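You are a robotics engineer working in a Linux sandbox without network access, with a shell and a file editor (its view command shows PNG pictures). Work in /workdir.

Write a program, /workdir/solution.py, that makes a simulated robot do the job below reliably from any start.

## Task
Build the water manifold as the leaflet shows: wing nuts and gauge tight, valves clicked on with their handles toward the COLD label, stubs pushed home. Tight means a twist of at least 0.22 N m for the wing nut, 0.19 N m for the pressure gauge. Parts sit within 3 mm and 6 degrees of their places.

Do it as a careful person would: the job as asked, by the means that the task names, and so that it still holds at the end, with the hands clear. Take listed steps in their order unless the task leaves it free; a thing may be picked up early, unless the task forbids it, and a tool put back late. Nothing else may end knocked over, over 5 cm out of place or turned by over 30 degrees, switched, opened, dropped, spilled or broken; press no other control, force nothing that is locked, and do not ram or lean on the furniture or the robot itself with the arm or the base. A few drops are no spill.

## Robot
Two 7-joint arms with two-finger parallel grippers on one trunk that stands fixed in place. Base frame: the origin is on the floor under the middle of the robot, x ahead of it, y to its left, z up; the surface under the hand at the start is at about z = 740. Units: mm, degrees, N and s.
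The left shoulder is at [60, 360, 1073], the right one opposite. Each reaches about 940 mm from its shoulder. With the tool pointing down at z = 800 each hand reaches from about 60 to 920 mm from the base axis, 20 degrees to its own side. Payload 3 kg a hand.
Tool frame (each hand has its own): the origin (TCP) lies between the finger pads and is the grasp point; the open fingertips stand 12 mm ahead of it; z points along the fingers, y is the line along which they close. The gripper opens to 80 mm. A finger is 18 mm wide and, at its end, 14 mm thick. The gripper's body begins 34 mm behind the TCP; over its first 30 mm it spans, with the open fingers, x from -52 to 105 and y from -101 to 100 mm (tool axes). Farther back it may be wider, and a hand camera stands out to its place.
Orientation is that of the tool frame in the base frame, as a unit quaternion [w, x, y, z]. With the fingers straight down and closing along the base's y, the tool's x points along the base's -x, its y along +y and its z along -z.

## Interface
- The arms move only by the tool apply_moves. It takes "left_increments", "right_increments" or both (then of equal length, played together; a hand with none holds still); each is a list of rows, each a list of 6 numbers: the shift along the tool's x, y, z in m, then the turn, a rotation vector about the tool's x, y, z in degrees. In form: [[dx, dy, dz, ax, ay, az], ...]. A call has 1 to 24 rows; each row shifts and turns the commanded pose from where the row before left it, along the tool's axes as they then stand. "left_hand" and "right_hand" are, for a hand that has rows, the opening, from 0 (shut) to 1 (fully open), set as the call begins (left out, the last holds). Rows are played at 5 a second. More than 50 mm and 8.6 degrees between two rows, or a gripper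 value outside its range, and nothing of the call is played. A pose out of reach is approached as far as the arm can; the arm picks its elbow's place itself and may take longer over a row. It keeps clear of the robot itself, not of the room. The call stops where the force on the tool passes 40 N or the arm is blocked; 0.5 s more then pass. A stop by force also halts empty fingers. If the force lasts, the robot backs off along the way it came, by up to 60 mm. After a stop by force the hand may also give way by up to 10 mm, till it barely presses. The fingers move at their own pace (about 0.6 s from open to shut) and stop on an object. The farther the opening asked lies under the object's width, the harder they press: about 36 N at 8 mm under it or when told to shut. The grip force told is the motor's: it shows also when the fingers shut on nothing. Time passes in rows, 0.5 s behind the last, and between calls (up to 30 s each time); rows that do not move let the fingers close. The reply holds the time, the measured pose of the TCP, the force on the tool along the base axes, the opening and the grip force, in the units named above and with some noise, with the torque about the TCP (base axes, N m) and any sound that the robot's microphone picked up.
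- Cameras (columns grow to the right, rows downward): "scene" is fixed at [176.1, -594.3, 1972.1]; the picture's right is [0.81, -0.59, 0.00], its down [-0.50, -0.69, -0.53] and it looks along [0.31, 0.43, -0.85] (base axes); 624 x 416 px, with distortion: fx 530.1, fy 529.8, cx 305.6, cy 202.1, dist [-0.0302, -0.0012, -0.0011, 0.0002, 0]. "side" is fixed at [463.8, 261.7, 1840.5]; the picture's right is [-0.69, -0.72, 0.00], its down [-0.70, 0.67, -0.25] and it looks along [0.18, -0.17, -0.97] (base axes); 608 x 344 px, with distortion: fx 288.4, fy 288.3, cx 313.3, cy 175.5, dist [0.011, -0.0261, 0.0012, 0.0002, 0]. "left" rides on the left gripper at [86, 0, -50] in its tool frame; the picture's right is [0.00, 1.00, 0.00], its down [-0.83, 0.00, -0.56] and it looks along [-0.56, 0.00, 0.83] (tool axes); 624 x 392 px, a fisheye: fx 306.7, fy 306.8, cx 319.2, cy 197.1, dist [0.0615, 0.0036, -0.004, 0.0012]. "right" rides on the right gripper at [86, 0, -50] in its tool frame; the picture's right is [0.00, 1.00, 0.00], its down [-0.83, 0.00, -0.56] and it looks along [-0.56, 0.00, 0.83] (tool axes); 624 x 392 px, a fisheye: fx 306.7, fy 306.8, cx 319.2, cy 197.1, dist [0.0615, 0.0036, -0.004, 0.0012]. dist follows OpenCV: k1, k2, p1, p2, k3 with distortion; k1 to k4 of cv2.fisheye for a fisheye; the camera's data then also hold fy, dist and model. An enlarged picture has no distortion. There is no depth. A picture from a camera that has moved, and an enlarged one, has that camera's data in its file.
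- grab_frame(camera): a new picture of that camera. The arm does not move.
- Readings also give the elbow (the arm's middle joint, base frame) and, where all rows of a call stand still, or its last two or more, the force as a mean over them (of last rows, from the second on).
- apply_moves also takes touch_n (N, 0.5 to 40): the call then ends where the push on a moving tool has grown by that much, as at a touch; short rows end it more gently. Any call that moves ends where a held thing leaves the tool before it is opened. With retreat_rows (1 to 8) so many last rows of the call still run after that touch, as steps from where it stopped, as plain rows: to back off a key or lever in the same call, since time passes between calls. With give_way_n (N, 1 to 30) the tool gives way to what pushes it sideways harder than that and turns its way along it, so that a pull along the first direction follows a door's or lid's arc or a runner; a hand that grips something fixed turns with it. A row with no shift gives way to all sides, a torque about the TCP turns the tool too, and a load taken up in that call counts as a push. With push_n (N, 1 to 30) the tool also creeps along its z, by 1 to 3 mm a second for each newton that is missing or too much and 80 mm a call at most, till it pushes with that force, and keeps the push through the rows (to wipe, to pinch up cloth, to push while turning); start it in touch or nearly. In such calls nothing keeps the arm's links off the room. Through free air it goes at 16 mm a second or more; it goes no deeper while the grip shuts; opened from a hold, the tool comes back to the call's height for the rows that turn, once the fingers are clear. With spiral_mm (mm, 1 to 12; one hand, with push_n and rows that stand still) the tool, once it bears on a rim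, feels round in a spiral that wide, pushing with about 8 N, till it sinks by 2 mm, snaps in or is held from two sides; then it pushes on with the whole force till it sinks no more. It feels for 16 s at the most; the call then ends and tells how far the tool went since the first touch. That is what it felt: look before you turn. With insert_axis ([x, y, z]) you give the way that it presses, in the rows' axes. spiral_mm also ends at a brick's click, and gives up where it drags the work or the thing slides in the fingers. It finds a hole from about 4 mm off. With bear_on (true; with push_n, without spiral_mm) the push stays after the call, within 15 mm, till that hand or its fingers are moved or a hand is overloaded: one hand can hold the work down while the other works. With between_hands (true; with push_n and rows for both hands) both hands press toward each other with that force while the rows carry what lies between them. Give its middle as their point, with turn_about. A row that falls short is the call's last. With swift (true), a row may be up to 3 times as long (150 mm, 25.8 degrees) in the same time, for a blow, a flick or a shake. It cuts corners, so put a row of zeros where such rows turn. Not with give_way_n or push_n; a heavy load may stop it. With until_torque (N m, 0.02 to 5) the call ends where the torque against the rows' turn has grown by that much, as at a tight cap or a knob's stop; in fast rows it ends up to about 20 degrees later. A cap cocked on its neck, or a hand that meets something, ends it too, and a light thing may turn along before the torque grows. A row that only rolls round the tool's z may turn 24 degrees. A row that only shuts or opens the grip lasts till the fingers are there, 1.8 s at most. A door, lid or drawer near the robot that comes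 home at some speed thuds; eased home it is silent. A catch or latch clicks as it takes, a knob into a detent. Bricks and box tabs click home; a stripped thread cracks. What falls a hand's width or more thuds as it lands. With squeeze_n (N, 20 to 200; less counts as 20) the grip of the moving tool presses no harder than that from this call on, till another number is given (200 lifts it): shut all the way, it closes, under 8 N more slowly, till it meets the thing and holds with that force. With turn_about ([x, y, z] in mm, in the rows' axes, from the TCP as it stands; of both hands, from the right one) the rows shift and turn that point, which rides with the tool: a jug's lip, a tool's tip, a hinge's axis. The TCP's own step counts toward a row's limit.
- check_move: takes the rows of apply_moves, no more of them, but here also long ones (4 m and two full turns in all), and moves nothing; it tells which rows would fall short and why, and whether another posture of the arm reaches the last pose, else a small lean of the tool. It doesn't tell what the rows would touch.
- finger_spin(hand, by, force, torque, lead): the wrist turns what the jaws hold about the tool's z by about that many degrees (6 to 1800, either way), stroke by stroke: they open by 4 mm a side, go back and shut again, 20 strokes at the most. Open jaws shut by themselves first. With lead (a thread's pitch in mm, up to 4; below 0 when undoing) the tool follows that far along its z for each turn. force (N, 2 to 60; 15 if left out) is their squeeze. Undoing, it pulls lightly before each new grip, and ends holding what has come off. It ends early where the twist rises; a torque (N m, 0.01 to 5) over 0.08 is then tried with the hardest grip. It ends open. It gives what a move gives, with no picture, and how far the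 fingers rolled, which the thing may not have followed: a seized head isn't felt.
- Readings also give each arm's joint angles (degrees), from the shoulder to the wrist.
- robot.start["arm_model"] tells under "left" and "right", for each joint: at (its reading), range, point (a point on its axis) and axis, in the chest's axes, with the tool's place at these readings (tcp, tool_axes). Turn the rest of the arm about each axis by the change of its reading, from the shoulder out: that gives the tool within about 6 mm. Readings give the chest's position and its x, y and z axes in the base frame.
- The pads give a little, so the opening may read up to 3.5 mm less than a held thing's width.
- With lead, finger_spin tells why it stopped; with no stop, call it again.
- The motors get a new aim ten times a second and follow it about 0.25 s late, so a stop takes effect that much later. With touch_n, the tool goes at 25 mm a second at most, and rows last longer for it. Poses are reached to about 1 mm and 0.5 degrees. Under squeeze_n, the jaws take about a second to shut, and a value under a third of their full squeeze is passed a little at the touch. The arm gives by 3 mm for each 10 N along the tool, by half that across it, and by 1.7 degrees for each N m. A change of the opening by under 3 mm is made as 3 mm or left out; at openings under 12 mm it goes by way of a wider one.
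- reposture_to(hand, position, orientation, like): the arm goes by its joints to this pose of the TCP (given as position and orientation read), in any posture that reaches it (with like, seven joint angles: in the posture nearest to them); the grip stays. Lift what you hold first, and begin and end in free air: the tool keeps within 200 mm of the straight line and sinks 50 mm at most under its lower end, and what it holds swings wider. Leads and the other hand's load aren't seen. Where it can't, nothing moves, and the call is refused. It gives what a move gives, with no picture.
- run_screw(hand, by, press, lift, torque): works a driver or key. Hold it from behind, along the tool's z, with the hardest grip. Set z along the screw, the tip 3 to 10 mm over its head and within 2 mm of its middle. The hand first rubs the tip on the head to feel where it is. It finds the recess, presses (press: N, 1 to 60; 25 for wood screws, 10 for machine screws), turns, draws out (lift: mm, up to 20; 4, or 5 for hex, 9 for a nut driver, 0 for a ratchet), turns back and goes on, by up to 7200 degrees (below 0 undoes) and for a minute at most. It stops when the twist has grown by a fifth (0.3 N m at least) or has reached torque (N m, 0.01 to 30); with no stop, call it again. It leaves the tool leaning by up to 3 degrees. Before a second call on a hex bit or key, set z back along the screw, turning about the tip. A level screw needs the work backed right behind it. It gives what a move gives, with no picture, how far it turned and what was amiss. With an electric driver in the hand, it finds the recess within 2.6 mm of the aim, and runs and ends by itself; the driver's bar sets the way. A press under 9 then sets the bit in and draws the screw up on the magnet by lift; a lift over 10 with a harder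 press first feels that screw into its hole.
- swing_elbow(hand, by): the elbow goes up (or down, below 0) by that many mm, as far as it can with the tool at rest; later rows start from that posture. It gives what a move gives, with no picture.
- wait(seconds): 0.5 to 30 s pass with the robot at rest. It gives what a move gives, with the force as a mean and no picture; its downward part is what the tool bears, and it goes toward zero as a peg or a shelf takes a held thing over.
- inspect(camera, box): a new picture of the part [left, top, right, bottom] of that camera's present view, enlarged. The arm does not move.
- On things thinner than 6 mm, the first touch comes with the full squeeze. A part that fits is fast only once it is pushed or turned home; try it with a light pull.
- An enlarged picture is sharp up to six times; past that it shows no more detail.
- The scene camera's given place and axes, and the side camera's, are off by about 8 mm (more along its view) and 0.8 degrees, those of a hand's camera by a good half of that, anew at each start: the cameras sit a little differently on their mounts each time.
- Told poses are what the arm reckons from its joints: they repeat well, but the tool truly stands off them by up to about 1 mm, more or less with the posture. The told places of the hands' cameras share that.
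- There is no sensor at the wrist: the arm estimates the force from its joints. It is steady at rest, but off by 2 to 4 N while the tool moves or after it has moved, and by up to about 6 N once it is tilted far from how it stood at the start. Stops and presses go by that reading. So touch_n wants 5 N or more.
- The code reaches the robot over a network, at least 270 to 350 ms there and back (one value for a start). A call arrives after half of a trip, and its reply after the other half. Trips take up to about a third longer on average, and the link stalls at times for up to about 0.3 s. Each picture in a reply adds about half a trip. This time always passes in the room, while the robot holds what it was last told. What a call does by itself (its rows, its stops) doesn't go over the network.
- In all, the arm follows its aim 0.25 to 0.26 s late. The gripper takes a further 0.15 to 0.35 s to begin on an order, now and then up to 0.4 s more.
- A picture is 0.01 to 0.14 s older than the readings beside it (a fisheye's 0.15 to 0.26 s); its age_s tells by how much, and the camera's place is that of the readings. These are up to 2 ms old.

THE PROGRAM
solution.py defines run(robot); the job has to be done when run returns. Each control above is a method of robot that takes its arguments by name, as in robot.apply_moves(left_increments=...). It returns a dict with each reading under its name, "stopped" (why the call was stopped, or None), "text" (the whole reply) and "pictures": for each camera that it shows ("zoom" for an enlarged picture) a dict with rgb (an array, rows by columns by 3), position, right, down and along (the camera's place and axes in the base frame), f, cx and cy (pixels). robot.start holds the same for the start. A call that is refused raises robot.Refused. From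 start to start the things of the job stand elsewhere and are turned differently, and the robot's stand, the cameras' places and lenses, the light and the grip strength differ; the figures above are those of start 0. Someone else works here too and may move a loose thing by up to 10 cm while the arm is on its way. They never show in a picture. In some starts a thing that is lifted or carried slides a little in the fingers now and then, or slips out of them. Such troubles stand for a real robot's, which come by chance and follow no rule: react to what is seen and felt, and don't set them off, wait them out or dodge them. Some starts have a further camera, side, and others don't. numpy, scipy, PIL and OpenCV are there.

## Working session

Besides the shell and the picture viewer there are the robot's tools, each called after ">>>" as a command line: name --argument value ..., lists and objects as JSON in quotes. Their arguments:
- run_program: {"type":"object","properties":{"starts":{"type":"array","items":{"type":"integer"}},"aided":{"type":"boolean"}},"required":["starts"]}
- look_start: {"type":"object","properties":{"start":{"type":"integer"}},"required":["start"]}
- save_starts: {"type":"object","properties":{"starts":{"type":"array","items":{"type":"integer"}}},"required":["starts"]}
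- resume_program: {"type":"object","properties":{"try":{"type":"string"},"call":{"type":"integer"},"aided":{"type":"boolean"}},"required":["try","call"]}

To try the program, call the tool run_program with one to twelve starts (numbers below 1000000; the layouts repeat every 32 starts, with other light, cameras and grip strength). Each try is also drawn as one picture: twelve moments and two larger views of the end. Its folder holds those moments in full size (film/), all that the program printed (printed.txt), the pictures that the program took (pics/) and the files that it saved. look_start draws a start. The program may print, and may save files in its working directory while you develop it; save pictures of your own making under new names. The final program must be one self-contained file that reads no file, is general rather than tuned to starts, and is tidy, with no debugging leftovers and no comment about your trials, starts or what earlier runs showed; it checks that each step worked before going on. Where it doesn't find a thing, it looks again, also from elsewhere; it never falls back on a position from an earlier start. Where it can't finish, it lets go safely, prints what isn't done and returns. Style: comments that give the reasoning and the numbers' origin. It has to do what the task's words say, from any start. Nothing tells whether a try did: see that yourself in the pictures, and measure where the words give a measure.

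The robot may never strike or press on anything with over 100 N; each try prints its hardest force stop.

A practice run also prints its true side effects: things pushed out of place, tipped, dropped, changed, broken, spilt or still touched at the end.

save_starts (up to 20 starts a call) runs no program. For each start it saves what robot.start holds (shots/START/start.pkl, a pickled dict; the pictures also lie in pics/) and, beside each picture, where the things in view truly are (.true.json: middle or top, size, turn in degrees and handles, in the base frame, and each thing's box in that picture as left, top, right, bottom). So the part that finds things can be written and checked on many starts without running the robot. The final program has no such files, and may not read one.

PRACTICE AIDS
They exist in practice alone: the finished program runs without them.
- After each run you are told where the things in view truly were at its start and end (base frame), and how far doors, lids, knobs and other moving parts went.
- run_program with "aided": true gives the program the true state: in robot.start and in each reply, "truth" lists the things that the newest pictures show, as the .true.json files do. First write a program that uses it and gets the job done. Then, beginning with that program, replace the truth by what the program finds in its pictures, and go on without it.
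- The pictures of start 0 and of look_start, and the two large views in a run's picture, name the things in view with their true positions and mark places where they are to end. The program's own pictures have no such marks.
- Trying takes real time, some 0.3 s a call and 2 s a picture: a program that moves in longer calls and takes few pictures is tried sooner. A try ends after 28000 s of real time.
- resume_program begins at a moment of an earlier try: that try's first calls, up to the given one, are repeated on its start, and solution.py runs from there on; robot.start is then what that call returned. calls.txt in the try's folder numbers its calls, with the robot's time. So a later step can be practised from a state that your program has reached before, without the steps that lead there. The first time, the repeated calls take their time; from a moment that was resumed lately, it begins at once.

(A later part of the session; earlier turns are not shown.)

```bash
cd /workdir && cat src/f_search.py
```

```text
# ---------------------------------------------------------------------------------------------
# Finding things whose place is not known
# ---------------------------------------------------------------------------------------------

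CELL, LAYER, LAYERS = 5, 8, 13
PERCHES = (18, 26, 52)      # the heights of the board, the rack and a seated manifold
# The quality of a fit: a true one mostly lies above GOOD, and seldom below FAIR; a false one below POOR.
GOOD, FAIR, POOR = 0.42, 0.3, 0.19
# The same for the edges alone, where a picture shows too little of a thing to judge its colours.
SHARP, BLUNT = 0.5, 0.35


class Evidence:
    """A grid over the bench that holds, for each colour, the share of views that see it there.
    On a real surface all views agree. What the known things account for is left out."""

    x, y = np.arange(250, 1200, CELL), np.arange(-750, 750, CELL)

    def __init__(self, views, known):
        self.share = np.zeros((SEAM + 1, LAYERS, len(self.x), len(self.y)), np.float32)
        weights = np.full(self.share.shape[1:], 0.02, np.float32)
        for view in views:
            maps = view.maps / np.float32(255)
            for thing in known:
                if view.shows(thing.middle, thing.shape.radius):
                    for corners, colour in thing.shape.pieces:
                        # Something may lie on a thing, but the leaflet is printed in all colours.
                        for c in range(SEAM + 1) if thing.kind is LEAFLET else {colour, WOOD, SEAM} - {UNSURE}:
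                            view.paint(maps[c], apply(thing.T, corners), int(c == WOOD), 3)
            blur = CELL / 3 * view.f / (view.camera[2, 3] - TABLE)
            maps = [cv2.GaussianBlur(m, (0, 0), blur) for m in maps]
            for k in range(LAYERS):
                points = np.stack(np.broadcast_arrays(self.x[:, None], self.y, TABLE + LAYER * k), -1)
                uv, _ = view.project(points)
                weight = sample(view.free, uv) * unit(view.camera[:3, 3] - points)[..., 2] ** 2
                weights[k] += weight
                for c, m in enumerate(maps):
                    self.share[c, k] += weight * sample(m, uv)
        self.share /= weights
        self.relief = Relief([thing for thing in known if thing.kind is not LEAFLET])

    def sweep(self, kind, bench, focus=None):
        """For each place on the bench where the colours bear a kind of thing out, the likeliest
        place first, a few clearly different poses. If the thing has been lost, focus tells about
        where; it may then lie on other things too."""
        pad = int(kind.shape.radius / CELL) + 6
        share = np.pad(self.share * bench(self.x[:, None], self.y), ((0, 0), (0, 0), (pad, pad), (pad, pad)))
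        nx, ny = self.share.shape[2:]

        def agreement(T, colour, points):
            total = np.zeros((nx, ny), np.float32)
            for i, j, k in (apply(T, points) / [CELL, CELL, LAYER]).round().astype(int) + [pad, pad, 0]:
                total += share[colour, min(k, LAYERS - 1), i:i + nx, j:j + ny]
            return total / len(points)

        step = min(15, np.degrees(1.6 * CELL / kind.shape.radius))
        poses, scores, lifts = [], [], kind.lifts + PERCHES * bool(kind.pinches and focus is not None)
        best = np.zeros((nx, ny), np.float32)
        cells = np.stack(np.broadcast_arrays(self.x[:, None], self.y), -1)
        heights = self.relief.height(cells, int(kind.shape.radius / 2)) - TABLE
        for rest in kind.rests + kind.leans:
            groups, ring = probes(kind.shape, rest)
            yaws = np.arange(0, 360 / len(kind.twins) if abs(rest[2, 2]) > 0.99 else 360, step)
            # The leaflet stands facing its reader.
            for lift, yaw in itertools.product(lifts, range(-30, 31, 2) if kind is LEAFLET else yaws):
                T = shift(z=lift) @ turn('z', yaw)
                poses.append(T @ rest)
                inside = np.prod([agreement(T, *group) for group in groups], 0) ** (1 / len(groups))
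                around = 1 - agreement(T, SEAM, ring) if groups[0][0] == SEAM else agreement(T, WOOD, ring)
                score = np.clip(inside * around, 0, 1) * (lift in kind.lifts or heights > lift - 4)
                best = np.maximum(best, score)
                scores.append(np.uint8(255 * score))
        if focus is not None:
            best *= 1 + np.exp(-(norm(cells - focus[:2]) / 120) ** 2)
        peaks = np.argwhere((best == cv2.dilate(best, np.ones((7, 7)))) & (best > 0.1))
        for i, j in sorted(peaks, key=lambda peak: -best[tuple(peak)]):
            rows, columns = slice(max(i - 2, 0), i + 3), slice(max(j - 2, 0), j + 3)
            near = np.array([score[rows, columns] for score in scores]) / 255
            a, b = np.unravel_index(near.reshape(len(near), -1).argmax(1), near.shape[1:])
            starts = shift(self.x[rows][a], self.y[columns][b], TABLE) @ np.array(poses)
            yield distinct(kind, starts, near.max((1, 2)))

    def bench(self):
        """A test of whether places lie on the bench: the least rectangle round the largest
        stretch of wood. The floor beyond it is grey, like the straps and nuts."""
        wood = cv2.morphologyEx(np.uint8(self.share[WOOD, 0] > 0.7), cv2.MORPH_OPEN, np.ones((9, 9)))
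        _, labels, sizes, _ = cv2.connectedComponentsWithStats(wood)
        i, j = np.nonzero(labels == 1 + sizes[1:, cv2.CC_STAT_AREA].argmax())
        middle, size, slant = cv2.minAreaRect(np.float32(np.c_[self.x[i], self.y[j]]))
        into = inv(shift(*middle) @ turn('z', slant))

        def on_bench(x, y, margin=0):
            points = apply(into, np.stack(np.broadcast_arrays(x, y, 0), -1))
            return (np.abs(points[..., :2]) < np.array(size) / 2 - margin).all(-1)
        return on_bench


def probes(shape, rest):
    """For each colour, points at which a resting shape shows it from above; and a ring round the
    shape that must be clear. A thing of bare wood shows only by its edges."""
    sky = rest[2, :3] * 1e4
    points = apply(rest, shape.skin - 1.5 * shape.normal)
    seen = (shape.normal @ rest[2, :3] > -0.1) & ~shape.hides(shape.skin + 0.5 * shape.normal, sky)
    seen &= points[:, 2] < LAYER * LAYERS
    colours = [c for c in range(BRASS, SEAM) if (seen & (shape.colour == c)).sum() > 8]
    groups = [(c, points[seen & (shape.colour == c)][:60 // len(colours)]) for c in colours]
    if not groups:
        edge = shape.edge[shape.outline(sky)[0]]
        edge = apply(rest, edge[~shape.hides(edge, sky)])
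        groups = [(SEAM, edge[::1 + len(edge) // 100])]
    rim = apply(rest, shape.corners)[:, None, :2] + lathe((7 if colours else 15, 0), sides=8)[:, :2]
    hull = ConvexHull(rim.reshape(-1, 2))
    rim = hull.points[np.r_[hull.vertices, hull.vertices[0]]]
    along = np.r_[0, np.cumsum(norm(np.diff(rim, axis=0)))]
    ring = np.transpose([np.interp(np.arange(30) / 30 * along[-1], along, c) for c in rim.T])
    inner = np.vstack([points for _, points in groups])
    gap, nearest = cKDTree(inner[:, :2]).query(ring)
    return groups, np.c_[ring, inner[nearest, 2]][gap < 45]


def distinct(kind, poses, scores):
    """The best few poses; each that is taken counts against those that lie as it does."""
    marks = apply(poses[:, None] @ kind.twins, kind.shape.skin[:30])
    kept, worth = [], scores.copy()
    while len(kept) < 4 and worth.max() > 0.5 * scores.max():
        k = worth.argmax()
        kept.append(poses[k])
        worth[norm(poses[:, 2, :3] - poses[k, 2, :3]) < 0.1] *= 0.75
        worth[norm(marks - marks[k, 0]).max(2).min(1) < 12] = 0
    return kept


def likeness(thing, views, others=()):
    """The share of the thing's visible skin that has the right colour in the pictures."""
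    shape, shares = thing.shape, []
    for colour in set(shape.colour) - {UNSURE}:
        chosen = np.flatnonzero(shape.colour == colour)[:120]
        points, right, total = apply(thing.T, shape.skin[chosen]), 0, 0
        for view in views:
            if view.shows(thing.middle, shape.radius):
                eye, uv = view.camera[:3, 3], view.project(points)[0][None]
                weight = (unit(eye - points) * (shape.normal[chosen] @ thing.T[:3, :3].T)).sum(1)
                weight = np.maximum(weight, 0) * in_sight(points, thing, view, [*thing.riders, *others])
                right, total = right + weight @ view.share(colour, uv)[0], total + weight.sum()
        # A pose gains nothing by hiding a colour that the pictures do not show.
        shares.append((right + 0.4) / (total + 2))
    return np.prod(shares) ** (1 / len(shares))


def quality(thing, views, others):
    return edge_score(thing, views, others) * likeness(thing, views, others) ** 0.5


def levelled(thing):
    """The pose of the plain rest that the thing is closest to, if it is close to any."""
    kind, level = thing.kind, Thing(thing.kind, thing.T)
    spin = kind.righting(thing.T)
    level.budge(np.r_[0, 0, 0, spin])
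    T = min((kind.grounded(level.T, TABLE + lift) for lift in kind.lifts),
            key=lambda T: abs(T[2, 3] - level.T[2, 3]))
    if np.degrees(norm(spin)) < (12 if kind.round else 40) and level.T[2, 3] - T[2, 3] < 8:
        return T


def gap_to(thing, others, inset=0):
    """How far points on or under the thing's skin are from the nearest of the others."""
    points = apply(thing.T, (thing.shape.skin - inset * thing.shape.normal)[:300])
    return np.min([np.full(len(points), 50)] + [
        other.shape.distance(apply(inv(other.T), points)) for other in others
        if norm(other.middle - thing.middle) < other.shape.radius + thing.shape.radius + 10], 0)


def plausibility(thing, others):
    """1 for a pose in which the thing is borne up on all sides of its middle and sinks into nothing."""
    points = apply(thing.T, thing.shape.skin[:300])
    gaps = np.minimum(gap_to(thing, others), points[:, 2] - TABLE)
    sides = (points - thing.middle) @ turn('z', range(0, 360, 45))[:, :3, 0].T > -4
    hover = np.where(sides, gaps[:, None], np.inf).min(0).max()
    # Stubs stand in holes of the rack.
    depth = -np.minimum(gap_to(thing, [other for other in others if other.kind is not RACK]), points[:, 2] - TABLE)
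    return 1 - 0.6 * max(ramp(hover, 5, 10), ramp(np.sort(depth)[-3], 2.5, 6))


def refined(thing, views, others, reaches):
    for reach in reaches:
        snap(thing, views, others, reach)
    fit([thing], views, others, (1.5,), slack=0.001)
    return quality(thing, views, others), thing


def best_of(fits, doubted=None, doubt=0):
    return max(fits, key=lambda found: found[0] - doubt * (found[1] is doubted))


def settle(like, starts, views, others):
    """The quality of the best fit from these starting poses, and a copy of the thing at that fit."""
    give = LOOSE if like.kind.pinches else FLAT
    fits = []
    for T in starts:
        fits.append(refined(like.copy(T, give), views, others, (10, 5)))
        if fits[-1][0] > GOOD:
            break
    score, thing = best_of(fits)
    if score < POOR or give is FLAT:
        return score, thing
    fits += [refined(like.copy(thing.T @ double, give), views, others, (6, 3)) for double in like.kind.doubles]
    score, thing = best_of([(score * plausibility(thing, others), thing) for score, thing in fits])
    # Height and lean are what pictures from above tell worst, so a plain rest is preferred,
    # the more so with nothing near to lean on.
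    rests = map(levelled, dict.fromkeys([thing, best_of(fits)[1], Thing(like.kind, starts[0])]))
    flats = [refined(like.copy(T, FLAT), views, others, (6, 3)) for T in rests if T is not None]
    return best_of([(score, thing)] + flats, thing, 0.15 if gap_to(thing, others).min() > 4 else 0.04)


def candidates(kind, count, places, views, known):
    """Fits of a kind of thing at the places of a sweep, till count of them are good."""
    found = []
    for starts in itertools.islice(places, count + 5):
        others = known + [thing for score, thing in found if score > GOOD]
        found.append(settle(Thing(kind, starts[0]), starts, views, others))
        if sum(score > GOOD for score, _ in found) == count:
            break
    return found


def shifted(thing, views):
    """Poses within 110 mm at which the colours best bear out a thing and its riders."""
    parts, marks = [thing, *thing.riders], []
    for part in parts:
        points = apply(part.T, part.shape.skin + part.shape.normal)
        bare = (part.shape.normal @ part.T[2, :3] > 0.5) & np.isin(part.shape.colour, [RED, BLUE, BLACK, GREY])
        for other in parts:
            bare[bare] = ~other.shape.hides(apply(inv(other.T), points[bare]), other.T[2, :3] * 1e4)
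        marks.append(np.c_[points, part.shape.colour][bare][:40])
    marks = np.vstack(marks)
    x, y, yaw = np.reshape(np.meshgrid(range(-110, 111, 7), range(-110, 111, 7), range(-40, 41, 4)), (3, -1))
    moves = shift(x, y) @ shift(*thing.middle) @ turn('z', yaw) @ shift(*-thing.middle)
    scores = np.zeros(len(moves))
    for colour in set(marks[:, 3]):
        points = apply(moves, marks[marks[:, 3] == colour, :3][::3])
        scores += sum(view.share(int(colour), view.project(points)[0]).mean(1) for view in views) ** 0.5
    return distinct(thing.kind, moves @ thing.T, scores)


def rack_under(stubs):
    """The rack is as good as invisible, but the stubs stand along its middle from end to end."""
    a, b = max(itertools.combinations([stub.middle for stub in stubs], 2), key=lambda ends: norm(ends[0] - ends[1]))
    return Thing(RACK, shift(*(a + b)[:2] / 2, TABLE) @ turn('z', heading(a - b)), FLAT)


class Scene:
    """All that is known to be on the bench."""

    # Large and colourful things come first: once known, they no longer pass for the plainer ones.
    ORDER = [[BOARD, *MANIFOLD.values(), LEAFLET], [PEG_BOARD, STAND, *STUB.values()],
             [*VALVE.values(), STRAP, GAUGE], [NUT]]

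    def __init__(self):
        self.things, self.bench = [], None
        self.failed = []        # the tool's poses at grips that led to nothing

    def begin(self, views):
        """From the first views, by which the cameras' mounts are measured too."""
        evidence = Evidence(views, [])
        self.bench = evidence.bench()
        marks = [Thing(kind, starts[0], FLAT) for kind in (BOARD, *MANIFOLD.values())
                 for starts in itertools.islice(evidence.sweep(kind, self.bench), 1)]
        fit(marks, views, reaches=(12, 9, 5, 3), calibrate=True)
        self.search(views)
        rough = self.of(LEAFLET, RACK)
        fit(self.without(*rough), views, rough, (3, 2, 1), calibrate=True)

    def update(self, views, focus):
        """Looks anew for whatever is not clearly where it was."""
        if self.of(BOARD):
            self.follow_board(views)
        doubted = []
        for thing in self.loose() + self.of(PEG_BOARD, STAND):
            score, found = settle(thing, [thing.T], views, self.without(thing))
            thing.put(found.T)
            if score < GOOD:
                self.things.remove(thing)
                doubted.append((score, thing))
        self.search(views, focus, doubted)

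    def follow(self, thing, view):
        """Fits a loose thing to a close view, in which it may have rolled away; False if it is not
        seen. A search in one picture is easily misled, so its find has to be good; a poor fit will
        do only just where the thing was expected."""
        others = self.without(thing)
        score, found = settle(thing, [thing.T], [view], others)
        if score < GOOD:
            places = Evidence([view], others).sweep(thing.kind, self.bench, thing.middle)
            fits = candidates(thing.kind, 1, places, [view], others)
            score, found = best_of([(score, found)] + [each for each in fits if each[0] > GOOD])
        expected = norm(found.middle - thing.middle) < 3 and angle(found.T[:3, 2], thing.T[:3, 2]) < 6
        if score < (POOR if expected else FAIR):
            return False
        thing.put(found.T)
        return True

    def follow_board(self, views, give=FLAT):
        """Fits the board and all that is on it to the views; False if it is not seen."""
        board = self.board
        others = self.without(board, *board.riders)
        level = shift(*board.T[:2, 3], TABLE) @ turn('z', heading(board.T[:3, 0]))
        found = refined(board.copy(level, give), views, others, (6, 3) if give is FLAT else (3,))[1]
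        if edge_score(found, views, others) < SHARP and give is FLAT:
            found = best_of([refined(board.copy(T, FLAT), views, others, (10, 5))
                             for T in [found.T, *shifted(board, views)]])[1]
        if edge_score(found, views, others) < BLUNT:
            return False
        board.put(found.T)
        return True

    @property
    def board(self):
        return self.of(BOARD)[0]

    def loose(self):
        fitted = [rider for thing in self.things for rider in thing.riders]
        return [thing for thing in self.without(*fitted) if thing.kind.pinches]

    def of(self, *kinds):
        return [thing for thing in self.things if thing.kind in kinds]

    def without(self, *things):
        return [thing for thing in self.things if thing not in things]

    def distrust(self, tools):
        """The cost of tool poses like one that has failed; after two failures it is endless."""
        failures = sum(norm((tools - failed)[:, :3] * [30, 30, 30, 1]).max(1) < 12 for failed in self.failed)
        return np.where(failures < 2, 3 * failures, np.inf)

    def missing(self):
        return [kind for kinds in self.ORDER for kind in kinds if len(self.of(kind)) < kind.count]

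    def search(self, views, focus=None, doubted=()):
        """Looks for whatever is missing. The doubted fits stand unless better ones turn up."""
        for kinds in self.ORDER:
            kinds = [kind for kind in kinds if kind in self.missing()]
            evidence = Evidence(views, self.things) if kinds else None
            found = [(score, thing) for score, thing in doubted if thing.kind in kinds]
            for kind in kinds:
                places = evidence.sweep(kind, self.bench, focus)
                found += candidates(kind, kind.count - len(self.of(kind)), places, views, self.things)
            for score, thing in sorted(found, key=lambda found: -found[0]):
                # The leaflet's print spoils its score, but nothing else is like it.
                believed = score > POOR or thing.kind is LEAFLET
                apart = (gap_to(thing, self.without(*self.of(RACK)), 2) < 0).mean() < 0.2
                if believed and apart and thing.kind in self.missing():
                    self.things.append(thing)
        racked = [stub for stub in self.of(*STUB.values()) if 45 < stub.middle[2] - TABLE < 62]
        if len(racked) == 5:
            self.things = self.without(*self.of(RACK)) + [rack_under(racked)]
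```

```bash
cd /workdir && cat src/e_things.py
```

```text
# ---------------------------------------------------------------------------------------------
# Kinds of things: how they can lie, and where the fingers can pinch them
# ---------------------------------------------------------------------------------------------

TABLE = 740
ROUND = range(0, 360, 15)
PLAY = 10       # the fingers open this much wider than what they take
MOST_LEAN = 58  # beyond this the gripper's body meets the bench, unless it holds a thing high up


class Pinch:
    """A point between two faces that lie width apart along the y of frame. A round one can be
    pinched from any side about the frame's z. The cost says how little it is liked. aligns: whether
    fingers that come askew turn the thing into line as they shut."""

    def __init__(self, frame, width, cost=0, sides=(0, 180), play=PLAY, aligns=False):
        self.frame, self.width, self.cost, self.sides = frame, width, cost, sides
        self.opening, self.aligns = width + play, aligns


class Put:
    """A way to set a thing down on the bench, the number of the rest that it then rolls into by
    itself, and that roll in the thing's own frame. lean: how far the hand may lean for it."""

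    def __init__(self, kind, T, rest, lean):
        self.T, self.rest, self.lean = T, rest, lean
        spin = offset(T, kind.rests[rest])[3:]
        radius = apply(np.array([T, kind.rests[rest]]), kind.shape.middle)[:, 2].mean()
        self.roll = inv(T) @ shift(*np.cross(spin, UP) * radius) @ kind.rests[rest]
        # The farther it has to roll, the less sure is where it ends.
        self.cost = 4 * norm(spin) ** 0.5


class Kind:
    """rests: how it lies on a level top; leans: how else it is found, propped on something;
    lifts: how far above the bench; tips: how else it may be set down, each with the rest that it ends in.
    twins: the turns about its z after which it looks the same; doubles: the moves after which it
    nearly does; reversible: whether either end may be the lower."""

    def __init__(self, name, shape, count=1, rests=(np.eye(4),), pinches=(), leans=(), lifts=(0,),
                 twins=(0,), doubles=(), tips=(), reversible=False):
        self.name, self.shape, self.count, self.pinches, self.lifts = name, shape, count, pinches, lifts
        self.twins, self.doubles = turn('z', twins), doubles
        self.round = twins is ROUND
        # The moves that make another hold of a hold; a round thing is held with its y across the jaws.
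        self.swaps = turn('z', [0, 180]) if self.round else self.twins
        if reversible:
            self.swaps = np.vstack([self.swaps, self.swaps @ shift(*2 * shape.middle) @ turn('y', 180)])
        placed = lambda R: self.grounded(R @ shift(*-shape.middle), 0)
        self.rests, self.leans = [placed(R) for R in rests], [placed(R) for R in leans]
        self.puts = ([Put(self, T, rest, MOST_LEAN) for rest, T in enumerate(self.rests)]
                     + [Put(self, placed(R), rest, 75) for R, rest in tips])
        self.tips = self.puts[len(self.rests):]

    def grounded(self, T, level):
        return shift(z=level - apply(T, self.shape.corners)[..., 2].min(-1)) @ T

    def righting(self, T):
        """The rotation vector that leads from T to the nearest rest."""
        ups = np.vstack([(T @ self.twins)[:, :3, :3] @ rest[2, :3] for rest in self.rests])
        up = ups[ups[:, 2].argmax()]
        return unit(np.cross(up, UP)) * np.radians(angle(up, UP))


def manifold_kind(name, colour):
    bar = [Pinch(shift(x, 0, 14) @ turn('x', roll), BAR, abs(x) / 40)
           for x in (0, -25, 25, -50, 50) for roll in (0, 90)]
    # Only by the very end of a port can a manifold that lies on its side be righted.
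    ports = [Pinch(shift(x, 0, z) @ turn('z', 90), 12.4, cost + abs(x) / 40)
             for x in PORTS[colour] for z, cost in ((35, 2), (46, 5), (48, 6))]
    return Kind(name, manifold_shape(colour), 1, turn('x', [0, 90, -90]), bar + ports, turn('x', [45, -45]),
                doubles=[turn('z', 180)])


def valve_kind(name, colour):
    # Lying, it rolls till the handle touches, 107 degrees from the top, unless something stops it.
    lying = lambda roll, pitch=2: turn('y', pitch) @ turn('x', roll) @ turn('y', 90) @ turn('z', -90)
    body = [Pinch(shift(z=z), 24, cost, ROUND, aligns=True)
            for z, cost in ((3, 1), (8, 1), (28, 0.5), (48, 0), (52, 0.3), (55, 0.7))]
    ends = Pinch(shift(z=28) @ turn('x', 90), 56, 1.5)
    leans = ([lying(roll) for roll in (165, 70, 10)]
             + [lying(roll, pitch) for roll in (120, 80) for pitch in (14, -14)])
    tips = [(lying(roll * side), rest) for roll in (25, 45, 65, 85, 125, 145) for side, rest in ((1, 1), (-1, 2))]
    return Kind(name, valve_shape(colour), len(PORTS[colour]), [np.eye(4), lying(107), lying(-107)],
                body + [ends], leans, (0, 10), tips=tips,
                doubles=[shift(z=56) @ turn('y', 180), *turn('z', [45, -45, 110, -110, 180])])


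def stub_kind(name, colour):
    return Kind(name, stub_shape(colour), len(PORTS[colour]), turn('y', [0, 90]),
                [Pinch(shift(z=z), 15.6, cost, ROUND) for z, cost in ((8, 0), (45, 1), (82, 0))],
                turn('y', [70, 45, 20]), (0, 8), ROUND, reversible=True)


BOARD = Kind('board', board_shape())
MANIFOLD = {BLUE: manifold_kind('cold manifold', BLUE), RED: manifold_kind('hot manifold', RED)}
VALVE = {BLUE: valve_kind('blue valve', BLUE), RED: valve_kind('red valve', RED)}
STUB = {BLUE: stub_kind('blue stub', BLUE), RED: stub_kind('red stub', RED)}
# A strap that has fallen on its side or its back is stood on end, leaning so that it topples onto its legs.
STRAP = Kind('strap', strap_shape(), 2, turn('y', [0, 90, 180]),
             [Pinch(shift(0, y, 13.5) @ turn('z', 90), 24, abs(y) / 40, aligns=True) for y in (0, -20, 20, -40, 40)]
             + [Pinch(shift(0, y, z) @ turn('z', 90), 24, 4) for y in (-58, 58) for z in (6, 0)]
             + [Pinch(shift(x, y, 8) @ turn('x', 90), 16, 4, play=26) for x in (-5, 5) for y in (-60, 60)],
             [*turn('x', [15, 32, 48, 165, 148])], twins=(0, 180), doubles=[shift(z=27) @ turn('y', 180)],
             tips=[(turn('x', lean), 0) for lean in (68, 60)])
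# The nut is pinched across its hub, with one finger between the wings, or from wing tip to wing tip.
# One that has fallen onto its wings is tipped over.
NUT = Kind('wing nut', nut_shape(), 2, turn('x', [0, 90, 122, 180]),
           [Pinch(shift(z=8), 17.8), Pinch(shift(z=7) @ turn('x', 90), 14, 2, play=28, aligns=True)]
           + [Pinch(shift(z=z) @ turn('z', 90), 43.6, cost) for z, cost in ((17, 0.5), (14, 3))],
           twins=(0, 180), tips=[(turn('x', 160), 2)])
GAUGE = Kind('gauge', gauge_shape(), 1, turn('y', [0, 180, 66, 90]),
             [Pinch(shift(z=43), 50, 0, ROUND), Pinch(shift(z=7), 21, 1, ROUND),
              Pinch(shift(z=18), 20, 1, ROUND)], turn('y', [155, 20]), (0, 10), ROUND)
LEAFLET = Kind('leaflet', leaflet_shape())
RACK = Kind('rack', rack_shape())
PEG_BOARD = Kind('peg board', peg_board_shape(110, 50, (-80, 26), (0, 26), (80, 26), (-40, -26), (40, -26)))
STAND = Kind('gauge stand', peg_board_shape(30, 30, (0, 0)), twins=(0, 90, 180, 270))

# How far a thing may be from where it is believed to be: mm along, and radians about, the base axes.
LOOSE = np.array([10, 10, 6, 0.4, 0.4, 0.4])
FLAT = np.array([10, 10, 0.3, 0.002, 0.002, 0.3])


class Thing:
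    def __init__(self, kind, T, give=LOOSE):
        self.kind, self.shape, self.T, self.give = kind, kind.shape, T, give
        self.riders = []        # the things fitted to it, which move with it
        self.places = []        # where it has been set down

    @property
    def middle(self):
        return apply(self.T, self.shape.middle)

    def put(self, T):
        move = T @ inv(self.T)
        for rider in self.riders:
            rider.T = move @ rider.T
        self.T = T

    def budge(self, step):
        self.put(nudge(self.T @ shift(*self.shape.middle), step) @ shift(*-self.shape.middle))

    def copy(self, T, give):
        twin = Thing(self.kind, self.T, give)
        twin.riders = [Thing(rider.kind, rider.T) for rider in self.riders]
        twin.put(T)
        return twin
```

```bash
cd /workdir && cat src/j_job.py
```

```text
# ---------------------------------------------------------------------------------------------
# The leaflet
# ---------------------------------------------------------------------------------------------

class Thread:
    """pitch, and travel from the first turn to the seat, in mm; torque: what counts as tight.
    The fingers hold width mm at a height, asking for the opening grip, and go back at clear."""

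    def __init__(self, pitch, travel, torque, height, width, grip, clear):
        self.pitch, self.travel, self.torque = pitch, travel, torque
        self.height, self.width, self.grip, self.clear = height, width, grip, clear


# The nut is held by its hub, with the wings between the pads, so that it cannot slip far. The gauge
# seats hard, so it is held lightly: the pads slip before its thread can suffer.
NUT_THREAD = Thread(pitch=1.25, travel=8.5, torque=0.22, height=16.5, width=17.8, grip=0, clear=56)
GAUGE_THREAD = Thread(pitch=1.4, travel=5.8, torque=0.19, height=43, width=50, grip=46.5, clear=60)


class Seat:
    """The place on the board for one thing, which sinks in by depth mm after it meets the rim.
    lean: how far the hand may lean there; turns: how the thing may be turned in it; on: the seat
    of the part that it sits on; push: whether it has to be pushed home; handle: whether it can
    swivel in its seat, and has a handle that is to point to the COLD label."""

    def __init__(self, name, kind, at, depth, lean, turns=(0,), on=None, thread=None, push=False, handle=False):
        self.name, self.kind, self.place, self.depth, self.lean = name, kind, shift(*at), depth, lean
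        self.turns, self.on, self.thread, self.push, self.handle = turns, on, thread, push, handle
        self.slip = 4 if push else 0
        self.swivels = handle or turns is ROUND
        self.thing, self.fast, self.askew = None, not (thread or push), 0

    @property
    def done(self):
        # The task allows 6 degrees; the rest is left for the error of sight, and for the stub's rubbing.
        return bool(self.thing) and self.fast and abs(self.askew) < 2.5

    def nearest(self, board, T):
        """The pose in this seat that is most like T."""
        spin = heading((inv(board.T @ self.place) @ T)[:3, 0])
        if self.turns is not ROUND:
            spin = min(self.turns, key=lambda allowed: abs(wrap(allowed - spin)))
        return board.T @ self.place @ turn('z', spin)

    def lodged(self, board, T):
        """The same, but at any stage of being screwed down, pushed home or set straight."""
        own = inv(board.T @ self.place) @ T
        height = np.clip(own[2, 3], -self.thread.travel if self.thread else 0, 8 * self.push)
        return shift(z=height) @ self.nearest(board, T) @ turn('z', self.handle * heading(own[:3, 0]))

    def admits(self, board, T):
        """Whether a thing at T is lodged here, by the task's 3 mm and 6 degrees."""
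        middle = shift(*self.kind.shape.middle)
        miss = offset(self.lodged(board, T) @ middle, T @ middle)
        return norm(miss[:3]) < 3 and np.degrees(norm(miss[3:])) < 6

    def blindness(self, board, tools):
        """The cost of tool poses from which the camera sees little of the handle, or nothing."""
        aside = angle(tools[..., :2, 0], -board.T[:2, 1]) * self.handle
        return np.where(aside < 80, ramp(aside, 30, 80), np.inf)


def leaflet():
    """The steps in their order, each a list of seats."""
    lanes, names = {BLUE: -LANE, RED: LANE}, {BLUE: 'cold', RED: 'hot'}
    ends = {-STUD: 'closed', STUD: 'inlet'}
    port_top = CRADLE_FLOOR + PORT_TOP
    manifolds = {colour: Seat(f'{names[colour]} manifold', MANIFOLD[colour], (0, y, CRADLE_FLOOR), 12, 35)
                 for colour, y in lanes.items()}
    straps = [Seat(f'strap at the {end} end', STRAP, (x, 0, STUD_TOP - 30), 19, 35, (0, 180))
              for x, end in ends.items()]
    nuts = [Seat(f'wing nut at the {end} end', NUT, (x, 0, STUD_TOP - 5.5), 5.5, 46, ROUND, thread=NUT_THREAD)
            for x, end in ends.items()]
    gauge = Seat('gauge', GAUGE, (GAUGE_PORT, -LANE, port_top - 7.7), 7.7, 46, ROUND, manifolds[BLUE], GAUGE_THREAD)
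    valves, stubs = [], []
    for colour, y in lanes.items():
        for number, x in enumerate(PORTS[colour], 1):
            valves.append(Seat(f'{names[colour]} valve {number}', VALVE[colour], (x, y, port_top - 14), 14, 20,
                               on=manifolds[colour], push=True, handle=True))
            stubs.append(Seat(f'{names[colour]} stub {number}', STUB[colour], (x, y, port_top + 22), 20, 50,
                              ROUND, on=valves[-1], push=True))
    return [list(manifolds.values()), straps, nuts, [gauge], valves, stubs]


# ---------------------------------------------------------------------------------------------
# The work
# ---------------------------------------------------------------------------------------------

# Places on its own half of the bench that a hand's camera looks at, and the hand's yaw and tilt.
SURVEY = [(500, 480, 0, 30), (640, 330, 70, 8), (780, 170, 0, 14), (520, 130, -80, 14), (740, 450, -170, 16)]

# Like LOOSE and FLAT: for a thing in the fingers that has stayed put or has slid, for one in its
# seat, and for one that has just been seen.
FIRM = np.array([0.8, 0.8, 0.3, 0.02, 0.02, 0.04])
HELD = np.array([3, 3, 3, 0.1, 0.1, 0.1])
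SEATED = np.array([0.7, 0.7, 3, 0.03, 0.03, 0.15])
STILL = np.array([1, 1, 0.4, 0.004, 0.004, 0.01])


def viewpoint(x, y, yaw, tilt, distance):
    """The tool's pose at which its camera looks at a place on the bench from that far."""
    return (shift(x, y, TABLE) @ turn('z', yaw) @ turn('y', tilt) @ DOWN
            @ pose(CAMERA[:3, :3]) @ shift(z=-distance) @ inv(CAMERA))


class Setback(Exception):
    """Something went otherwise than planned."""


class Job:
    SETBACKS = 8        # in one step, before it is given up

    def __init__(self, robot):
        self.arms = [Arm(robot, 'left'), Arm(robot, 'right')]
        self.scene, self.steps, self.surveys = Scene(), leaflet(), 0
        self.at_hand = None     # the thing that is being worked on

    def run(self):
        try:
            for seats in self.steps:
                self.do(seats)
        except Setback:
            print('Not done:', ', '.join(seat.name for seats in self.steps for seat in seats if not seat.done))
        for arm in self.arms:
                self.free_hand(arm)
                self.fly(arm, arm.park)

    def do(self, seats):
        """One step of the leaflet. After a setback the hands are freed and all is looked at again."""
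        for setbacks in range(self.SETBACKS + 1):
            try:
                if setbacks or not self.surveys:
                    for arm in self.arms:
                        self.free_hand(arm)
                    self.survey()
                # A part may be dragged, and set down twice on its way, and then has to be made fast.
                for _ in range(6 * len(seats) + 1):
                    if not self.advance(seats):
                        return
                raise Setback('the step does not come to an end')
            except Exception as setback:    # a refused call, or a fit that fails outright, is one as well
                print('Setback:', setback if isinstance(setback, Setback) else repr(setback))
        raise Setback('too many setbacks')

    def advance(self, seats):
        """Does the next thing that the seats need; False if they need nothing more."""
        if not self.scene.of(BOARD):
            raise Setback('the board is not found')
        for seat, thing in itertools.product(seats, self.scene.loose()):
            if not seat.thing and thing.kind is seat.kind and seat.admits(self.scene.board, thing.T):
                self.note_seated(seat, thing)
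        seats = [seat for seat in seats if not seat.done]
        seat = next((seat for seat in seats if seat.thing), None)
        if seat:
            self.at_hand = seat.thing
            (self.tighten if seat.thread else self.swivel if seat.fast else self.press)(seat)
        elif seats:
            self.bring(seats)
        return bool(seats)

    def bring(self, seats):
        """Takes a part into one of the empty seats or toward it, setting it down as seldom as can be.
        Whatever lies across one of these seats has to go first."""
        first, loose = {seat.kind: seat for seat in reversed(seats)}, self.scene.loose()
        room = np.vstack([apply(self.scene.board.T @ seat.place, seat.kind.shape.skin[:200]) for seat in seats])
        things = ([thing for thing in loose if Relief([thing]).above(room, 2) < 0]
                  or [thing for thing in loose if thing.kind in first])
        planners = [Planner(self.scene, self.arms, thing, first.get(thing.kind)) for thing in things]
        # The nearest come first, as they may be in the way of the others.
        planners.sort(key=lambda planner: norm(planner.thing.middle - planner.goal[:3, 3]))
        for way, planner in itertools.product(Planner.WAYS, planners):
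            self.at_hand, move = planner.thing, planner.plan([way])
            if move:
                move = self.pick(planner, move)
                if move:
                    move = self.carry(planner, move)
                    self.insert(move) if move.seat else self.set_down(move)
                    self.scene.failed.pop()
                return
        for remedy, planner in itertools.product((Planner.drag, Planner.lift), planners):
            shifting = remedy(planner)
            if shifting:
                return self.drag(*shifting)
        raise Setback(f'{"no way to bring" if planners else "no part found for"} the {seats[0].name}')

    # Looking

    def survey(self):
        """Looks the bench over with both hands, each time from other places, and once more if a
        part is missing."""
        focus = self.at_hand.middle if self.at_hand else HOME[:3, 3]
        for _ in range(2):
            dx, dy, share = [(0, 0, 1), (-20, -60, 0.75), (20, 50, 0.55)][self.surveys % 3]
            views = self.look_closely(focus) if self.at_hand else []
            for arm in self.arms:
                side = arm.reach.side
                own = [self.look(arm, viewpoint(x + dx, (y + dy) * side, share * yaw * side, tilt, 435))
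                       for x, y, yaw, tilt in SURVEY]
                if not self.surveys:
                    sight_fingers(own)
                views += own
            self.scene.update(views, focus) if self.surveys else self.scene.begin(views)
            self.surveys += 1
            if not any(kind.pinches or kind is BOARD for kind in self.scene.missing()):
                return

    def look(self, arm, tool):
        self.travel(arm, tool, opening=80)
        return arm.picture()

    def look_closely(self, point):
        """Pictures of a place from two sides."""
        views, relief = [], Relief(self.scene.things)
        tools = viewpoint(*point[:2], np.arange(0, 360, 15) + 5 * self.surveys, 15, 270)
        for _ in range(2):
            costs = np.array([arm.reach.strain(tools, relief) + arm.way(arm.aim, tools) for arm in self.arms])
            if np.isfinite(costs).any():
                arm, k = np.unravel_index(costs.argmin(), costs.shape)
                views.append(self.look(self.arms[arm], tools[k]))
                tools = tools[angle(tools[:, :3, 0], tools[k, :3, 0]) > 100]
        return views

    def see_board(self, view, give):
        if not self.scene.follow_board([view], give):
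            raise Setback('the board is not where it was')

    def see_loose(self, arm, thing):
        if not self.scene.follow(thing, arm.picture(thing.middle, thing.shape.radius + 30)):
            raise Setback(f'the {thing.kind.name} is not where it was')

    def see_load(self, arm, view):
        """Measures how the thing sits in the fingers. It can slide there, and turn about the line
        along which they close; but one picture tells depth badly, so that has to show clearly."""
        thing, others = arm.load, self.scene.without(arm.load)
        start = lambda swing, give: thing.copy(view.tool @ turn('y', swing) @ inv(arm.hold), give)
        fits = [refined(start(0, FIRM), [view], others, (3, 2)), refined(start(0, HELD), [view], others, (6, 3))]
        if best_of(fits)[0] < GOOD:
            fits += [refined(start(swing, LOOSE), [view], others, (10, 5)) for swing in (0, 20, -20)]
        score, found = best_of(fits, fits[0][1], -0.05)
        if score < POOR:
            raise Setback(f'the {thing.kind.name} is not seen in the fingers')
        thing.put(found.T)
        arm.hold = inv(thing.T) @ view.tool

    def see_seated(self, arm, seat, thing):
        """Checks that the thing is lodged in its seat; if not, it counts as loose."""
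        board, others = self.scene.board, self.scene.without(thing)
        if seat.thing:
            board.riders.remove(thing)
            seat.thing = None
        within = inv(board.T) @ thing.T
        view = arm.picture(thing.middle, thing.shape.radius + 45)
        self.see_board(view, FLAT)
        fits = []
        for spin in sorted(wrap(np.arange(0, 360 / len(thing.kind.twins), 15)), key=abs) if seat.swivels else [0]:
            fits.append(refined(thing.copy(board.T @ within @ turn('z', spin), SEATED), [view], others, (5, 2)))
            if fits[-1][0] > GOOD:
                break
        score, found = best_of(fits, fits[0][1], -0.05)
        thing.put(found.T)
        # Steel that is seen at a slant mirrors the wood, so clear edges will do without the colour.
        if score < POOR and edge_score(thing, [view], others) < SHARP or not seat.admits(board, thing.T):
            raise Setback(f'the {seat.name} does not sit right')
        self.note_seated(seat, thing)

    def note_seated(self, seat, thing):
        board = self.scene.board
        seat.thing, thing.T = thing, seat.lodged(board, thing.T)
        board.riders.append(thing)
        miss = offset(seat.nearest(board, thing.T), thing.T)
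        seat.askew = np.degrees(miss[5])
        # A push fit that has not taken stands 5 mm proud.
        seat.fast &= bool(miss[2] < 3.3)

    # Moving

    def fly(self, arm, goal, **options):
        """Takes the tool straight up, and across to a safe height above goal."""
        outline = np.vstack([BODY, finger_points(40)]
                            + ([apply(inv(arm.hold), arm.load.shape.skin[:200])] if arm.load else []))
        poses = arm.line(arm.aim, goal)
        points, relief = apply(poses, outline), Relief(self.scene.without(arm.load))
        # The hand also stays over any small part that someone may have put in its way.
        room = np.min([relief.above(points, 30) - 25, points[..., 2].min(1) - TABLE - 75,
                       arm.reach.headroom(poses, *arm.reach.posture(poses)[:2], relief) - 20], 0)
        heights = poses[:, 2, 3] - np.minimum(room, 0)
        poses[:, 2, 3] = np.minimum(np.maximum.accumulate(heights), np.maximum.accumulate(heights[::-1])[::-1])
        rise = [poses[0]] * 2 if poses[0, 2, 3] > arm.aim[2, 3] + 3 else []
        if not arm.move(*rise, *poses[1:], poses[-1], **options):
            raise Setback(f'the {arm.name} hand was stopped on its way')

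    def rise(self, arm, **options):
        self.fly(arm, arm.aim, **options)

    def travel(self, arm, goal, **options):
        """Flies to goal once the other arm is parked. An arm whose elbow has drifted is parked too."""
        for other in self.arms:
            away = other is not arm and norm((other.aim - other.park)[:2, 3]) > 20
            if away or other is arm and not arm.load and abs(arm.joints[2]) > 50:
                self.fly(other, other.park)
                other.unwind()
        self.fly(arm, goal, **options)

    def pick(self, planner, move):
        """Takes hold of the thing by a plan that is made anew from a close picture, if there still is one."""
        thing = move.thing
        for _ in range(3):
            planned = move
            self.travel(move.arm, move.pick, opening=80)
            self.see_loose(move.arm, thing)
            move = planner.plan()
            if not move:
                return None
            change = offset(planned.pick, move.pick)
            if move.arm is planned.arm and norm(change[:2]) < 15 and np.degrees(norm(change[3:])) < 25:
                break
        else:
            self.travel(move.arm, move.pick, opening=80)
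        arm = move.arm
        self.scene.failed.append(move.pick)         # till the move has been carried out
        if not arm.descend(move.pick, 5, opening=move.opening) and arm.T[2, 3] > move.pick[2, 3] + 3:
            raise Setback(f'the fingers met something at the {thing.kind.name}')
        self.grip(arm, move.width, thing)
        thing.put(move.pick @ inv(move.hold))
        arm.load, arm.hold = thing, inv(thing.T) @ arm.aim
        return move

    def drag(self, arm, thing, tool, opening, step):
        """Draws a thing along the bench, between the fingers or else under their shut tips, which
        hold better than the wood; with no step, it is lifted and put aside. How it has turned on the
        way is for a new survey to tell."""
        self.travel(arm, tool, opening=80)
        self.at_hand, before = thing, thing.middle
        self.see_loose(arm, thing)
        self.scene.failed.append(tool)
        arm.descend(shift(*thing.middle - before - 4 * UP * (not opening)) @ tool, 12, touch=5, opening=opening)
        arm.rest(opening=0)
        if step is None:
            arm.load, arm.hold = thing, inv(thing.T) @ arm.aim
            self.free_hand(arm)
        else:
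            pressing = dict(touch_n=10) if opening else dict(push_n=5, insert_axis=(-arm.aim[2, :3]).tolist())
            arm.move(step @ arm.aim, stride=5, **pressing)
            thing.put(step @ thing.T)
            if opening:
                self.let_go(arm, opening)
        self.survey()

    def grip(self, arm, width, thing, opening=0):
        arm.rest(opening=opening)
        if arm.opening > width + 2:
            arm.rest(2)
        # The pads give, so the opening reads up to 3.5 mm under the width.
        if not width - 4.5 < arm.opening < width + 2:
            raise Setback(f'the fingers did not get the {thing.kind.name}')

    def let_go(self, arm, opening=None):
        opening = min(opening or arm.opening + PLAY, 80)
        arm.rest(opening=opening)
        if arm.opening < opening - 3:
            arm.rest(3)
        arm.load = None

    def carry(self, planner, move):
        """Takes the thing over its place, or by a new plan if it has swung in the fingers."""
        arm, thing = move.arm, move.thing
        for _ in range(3):
            self.travel(arm, move.end @ arm.hold)
            self.see_load(arm, arm.picture(apply(arm.T @ inv(arm.hold), thing.shape.middle), thing.shape.radius + 25))
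            if angle(arm.hold[:3, 2], move.hold[:3, 2]) < 8:
                return move
            move = planner.go_on(arm)
            if not move:
                break
        raise Setback(f'the {thing.kind.name} has swung in the fingers')

    def set_down(self, move):
        arm, thing = move.arm, move.thing
        arm.descend(shift(z=-2) @ move.end @ arm.hold, 8)
        thing.put(arm.T @ inv(arm.hold))
        if thing.T[2, 3] > move.end[2, 3] + 6:
            raise Setback(f'the {thing.kind.name} met something on its way down')
        self.let_go(arm, move.opening)
        thing.put(move.end @ move.roll)
        thing.places.append(thing.middle)
        self.rise(arm)

    def free_hand(self, arm):
        """Leaves the hand empty and clear; what it still holds is set down on the bench."""
        thing = arm.load
        if thing:
            arm.rest(3)
            thing.put(arm.T @ inv(arm.hold))
        if thing and arm.opening > 3:
            self.rise(arm)
            thing.put(arm.aim @ inv(arm.hold))
            aside = Planner(self.scene, [arm], thing).go_on(arm)
            if aside:
                self.travel(arm, aside.end @ arm.hold)
            # It is not known how the thing hangs, so the hand feels for the bench.
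            low = thing.kind.grounded(arm.aim @ inv(arm.hold), TABLE - 15)
            arm.descend(low @ arm.hold, 45)
            thing.put(arm.T @ inv(arm.hold))
        if arm.opening < 75:
            self.let_go(arm)
        self.rise(arm)

    # Fitting

    def line_up(self, arm, seat, wide):
        """The tool's pose that seats its load, from one picture of both, so that the errors of
        the camera and of the arm cancel."""
        thing, board = arm.load, self.scene.board
        thing.put(arm.T @ inv(arm.hold))
        mouth = apply(board.T @ seat.place, [0, 0, seat.depth])
        view = arm.picture() if wide else arm.picture((mouth + thing.middle) / 2, thing.shape.radius + 30)
        self.see_load(arm, view)
        self.see_board(view, FLAT if wide else STILL)
        goal = seat.nearest(board, thing.T)
        if seat.on and not wide:
            # The part below has some play of its own.
            base, mouth = seat.on.thing, apply(goal, [0, 0, seat.depth])
            found = refined(base.copy(base.T, STILL), [view], self.scene.without(base), (2,))[1]
            goal = shift(*(apply(found.T @ inv(base.T), mouth) - mouth)[:2]) @ goal
        return goal @ arm.hold

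    def insert(self, move):
        arm, seat, thing = move.arm, move.seat, move.thing
        for _ in range(3):
            goal = self.line_up(arm, seat, wide=True)
            if norm((goal - arm.aim)[:2, 3]) < 12 and angle(goal[:3, 2], arm.aim[:3, 2]) < 10:
                break
            self.travel(arm, shift(z=seat.depth) @ goal)
        # A push fit may hold the part up soon after it has entered; all others go right down.
        entered = seat.depth - 4 if seat.push else 2.8
        arm.clicked = False
        for _ in range(3):
            if not arm.descend(shift(z=seat.depth + 7) @ goal, 0):
                raise Setback(f'the {thing.kind.name} met something over its seat')
            goal = self.line_up(arm, seat, wide=False)
            held_up = lambda: arm.T[2, 3] - goal[2, 3] > entered and arm.opening > 3
            arm.descend(shift(z=-3) @ goal, seat.depth + 7)
            if held_up() and seat.push:
                # The bevels lead it in if it is nearly there. A spiral would not notice that, and
                # would go on at the bottom of the bore, where its rubbing turns the valve.
                arm.descend(shift(z=goal[2, 3] - 3 - arm.aim[2, 3]) @ arm.aim, seat.depth + 7, touch=14)
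            if held_up():
                arm.rest(push_n=12, spiral_mm=4, insert_axis=(-arm.aim[2, :3]).tolist())
            if arm.opening < 3:
                raise Setback(f'the {thing.kind.name} slipped out of the fingers')
            if not held_up():
                break
            arm.move(shift(z=seat.depth + 7 + goal[2, 3] - arm.aim[2, 3]) @ arm.aim, stride=10)
        else:
            raise Setback(f'the {seat.name} does not go in')
        if seat.push:
            self.push(arm, 26)
            # A valve snaps on, or else is pressed afterward; a stub goes home without a sound.
            seat.fast = arm.clicked or not seat.handle
        self.let_go(arm)
        thing.put(goal @ inv(arm.hold))
        self.rise(arm)
        self.see_seated(arm, seat, thing)

    def push(self, arm, most):
        """Pushes down in two stages, or till the part clicks. Arm and pads give about 0.7 mm a newton."""
        for force in (most / 2, most):
            if not arm.clicked:
                arm.move(shift(z=-0.8 * force) @ arm.aim, stride=2, touch_n=force)

    def over_seat(self, seat, height, sweep, opening):
        """The arm, and the roll, with which an upright hand best sweeps these angles over a seat."""
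        relief, options = Relief(self.scene.without(seat.thing)), []
        point = seat.thing.T[:3, 3] + height * UP
        for arm, joint in itertools.product(self.arms, range(-140, 141, 10)):
            roll = arm.reach.middle_roll(point) + joint
            tools = shift(*point) @ turn('z', roll + np.array(sweep)) @ DOWN
            costs = (arm.reach.strain(tools, relief) + seat.blindness(self.scene.board, tools)
                     + crowding(tools, opening, relief) + self.scene.distrust(tools))
            options.append((costs.max() + arm.way(arm.aim, tools[0]) + abs(joint) / 100, arm, roll))
        cost, arm, roll = min(options, key=lambda option: option[0])
        if np.isinf(cost):
            raise Setback(f'no room for a hand over the {seat.name}')
        return arm, roll, lambda roll: shift(*seat.thing.T[:3, 3] + height * UP) @ turn('z', roll) @ DOWN

    def press(self, seat):
        """Presses a part home from above with the shut fingertips, which cannot slip as a grip does."""
        thing = seat.thing
        tip = thing.shape.corners[:, 2].max() + 12
        arm, roll, tool = self.over_seat(seat, tip, [0], 0)
        self.travel(arm, tool(roll), opening=80)
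        self.see_seated(arm, seat, thing)
        arm.clicked = False
        arm.descend(shift(z=-3) @ tool(roll), 10, opening=0)
        self.push(arm, 32)
        # That is the hardest push that such a fit needs, and the fingertips tell its height best.
        home = arm.T[2, 3] - tip - (self.scene.board.T @ seat.place)[2, 3] < 2.5
        self.rise(arm)
        self.let_go(arm, 80)
        self.see_seated(arm, seat, thing)
        seat.fast = bool(home)
        if not home:
            raise Setback(f'the {seat.name} does not go home')

    def swivel(self, seat):
        """Turns a valve on its port, by its top, so that the handle points to the COLD label. The
        fingers may turn it as they shut, or slip on it, so it is looked at while they hold it."""
        thing, width = seat.thing, 24
        # Beside the gauge the fingers have room for little more than 20 degrees.
        least, most = np.sort(np.sign(seat.askew) * np.array([-4, 18]))
        arm, roll, tool = self.over_seat(seat, 54, -np.linspace(least, most, 4), width + PLAY)
        self.travel(arm, tool(roll), opening=80)
        self.see_seated(arm, seat, thing)
        if seat.done:
            return
        before = abs(seat.askew)
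        self.scene.failed.append(tool(roll))
        if not arm.descend(tool(roll), 5, opening=width + PLAY):
            raise Setback(f'the fingers met something at the {seat.name}')
        self.grip(arm, width, thing)
        turned = 0
        for _ in range(4):
            self.see_seated(arm, seat, thing)
            step = np.clip(seat.askew, least - turned, most - turned)
            if abs(step) < 1.2:
                break
            arm.play(rolls(step, 5))
            thing.put(thing.T @ turn('z', -step))
            turned += step
        self.let_go(arm)
        self.rise(arm)
        self.see_seated(arm, seat, thing)
        if seat.done or abs(seat.askew) < before - 5:
            self.scene.failed.pop()

    def tighten(self, seat):
        """Screws the part down by half turns, clockwise from above."""
        thing, thread = seat.thing, seat.thread
        arm, middle, tool = self.over_seat(seat, thread.height, range(-105, 121, 15), thread.clear)
        # The farthest back that the hand can begin, in line with the wings.
        first = lambda: middle + 115 - (middle + 115 - heading(thing.T[:3, 0])) % (360 / len(thing.kind.twins))
        self.travel(arm, tool(first()), opening=thread.clear)
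        self.see_seated(arm, seat, thing)
        roll, floor = first(), (self.scene.board.T @ seat.place)[2, 3] - thread.travel
        self.travel(arm, tool(roll))
        if not arm.descend(tool(roll), 5):
            raise Setback(f'the fingers met something at the {seat.name}')
        for stroke in range(int(2 * thread.travel / thread.pitch) + 8):
            self.grip(arm, thread.width, thing, thread.grip)
            unloaded, held = arm.twist, None
            # The first strokes bear down a little so that the thread takes; the last ones go slowly.
            degrees = roll - (middle - 90)
            sink = thread.pitch * degrees / 360 + (stroke < 2)
            stride = 22.5 if thing.T[2, 3] - floor > 2 else 12
            if not arm.play(rolls(degrees, stride, sink), until_torque=0.37):
                # The stop lets the twist go again, and may be a false one. So it is built up anew.
                for _ in range(12):
                    if arm.twist - unloaded < 0.5:
                        arm.play(rolls(3))
                held = arm.twist
            self.let_go(arm, thread.clear)
            turned = 120 + wrap(roll - roll_of(arm.T) - 120)
            roll -= turned
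            thing.put(shift(z=max(-thread.pitch * turned / 360, floor - thing.T[2, 3])) @ thing.T @ turn('z', -turned))
            # The torque reading wanders as the arm moves, but its fall at letting go is good to 0.03 N m.
            if held is not None and held - arm.twist > thread.torque + 0.1:
                seat.fast = True
                break
            back = 180 * (roll < middle - 70)
            if not arm.play(arm.rows([tool(roll)]) + rolls(-back)):
                raise Setback(f'the fingers met something at the {seat.name}')
            roll += back
        self.rise(arm)
        self.see_seated(arm, seat, thing)
        if not seat.fast or thing.T[2, 3] - floor > 3:
            seat.fast = False
            raise Setback(f'the {seat.name} does not draw tight')


def run(robot):
    Job(robot).run()
```

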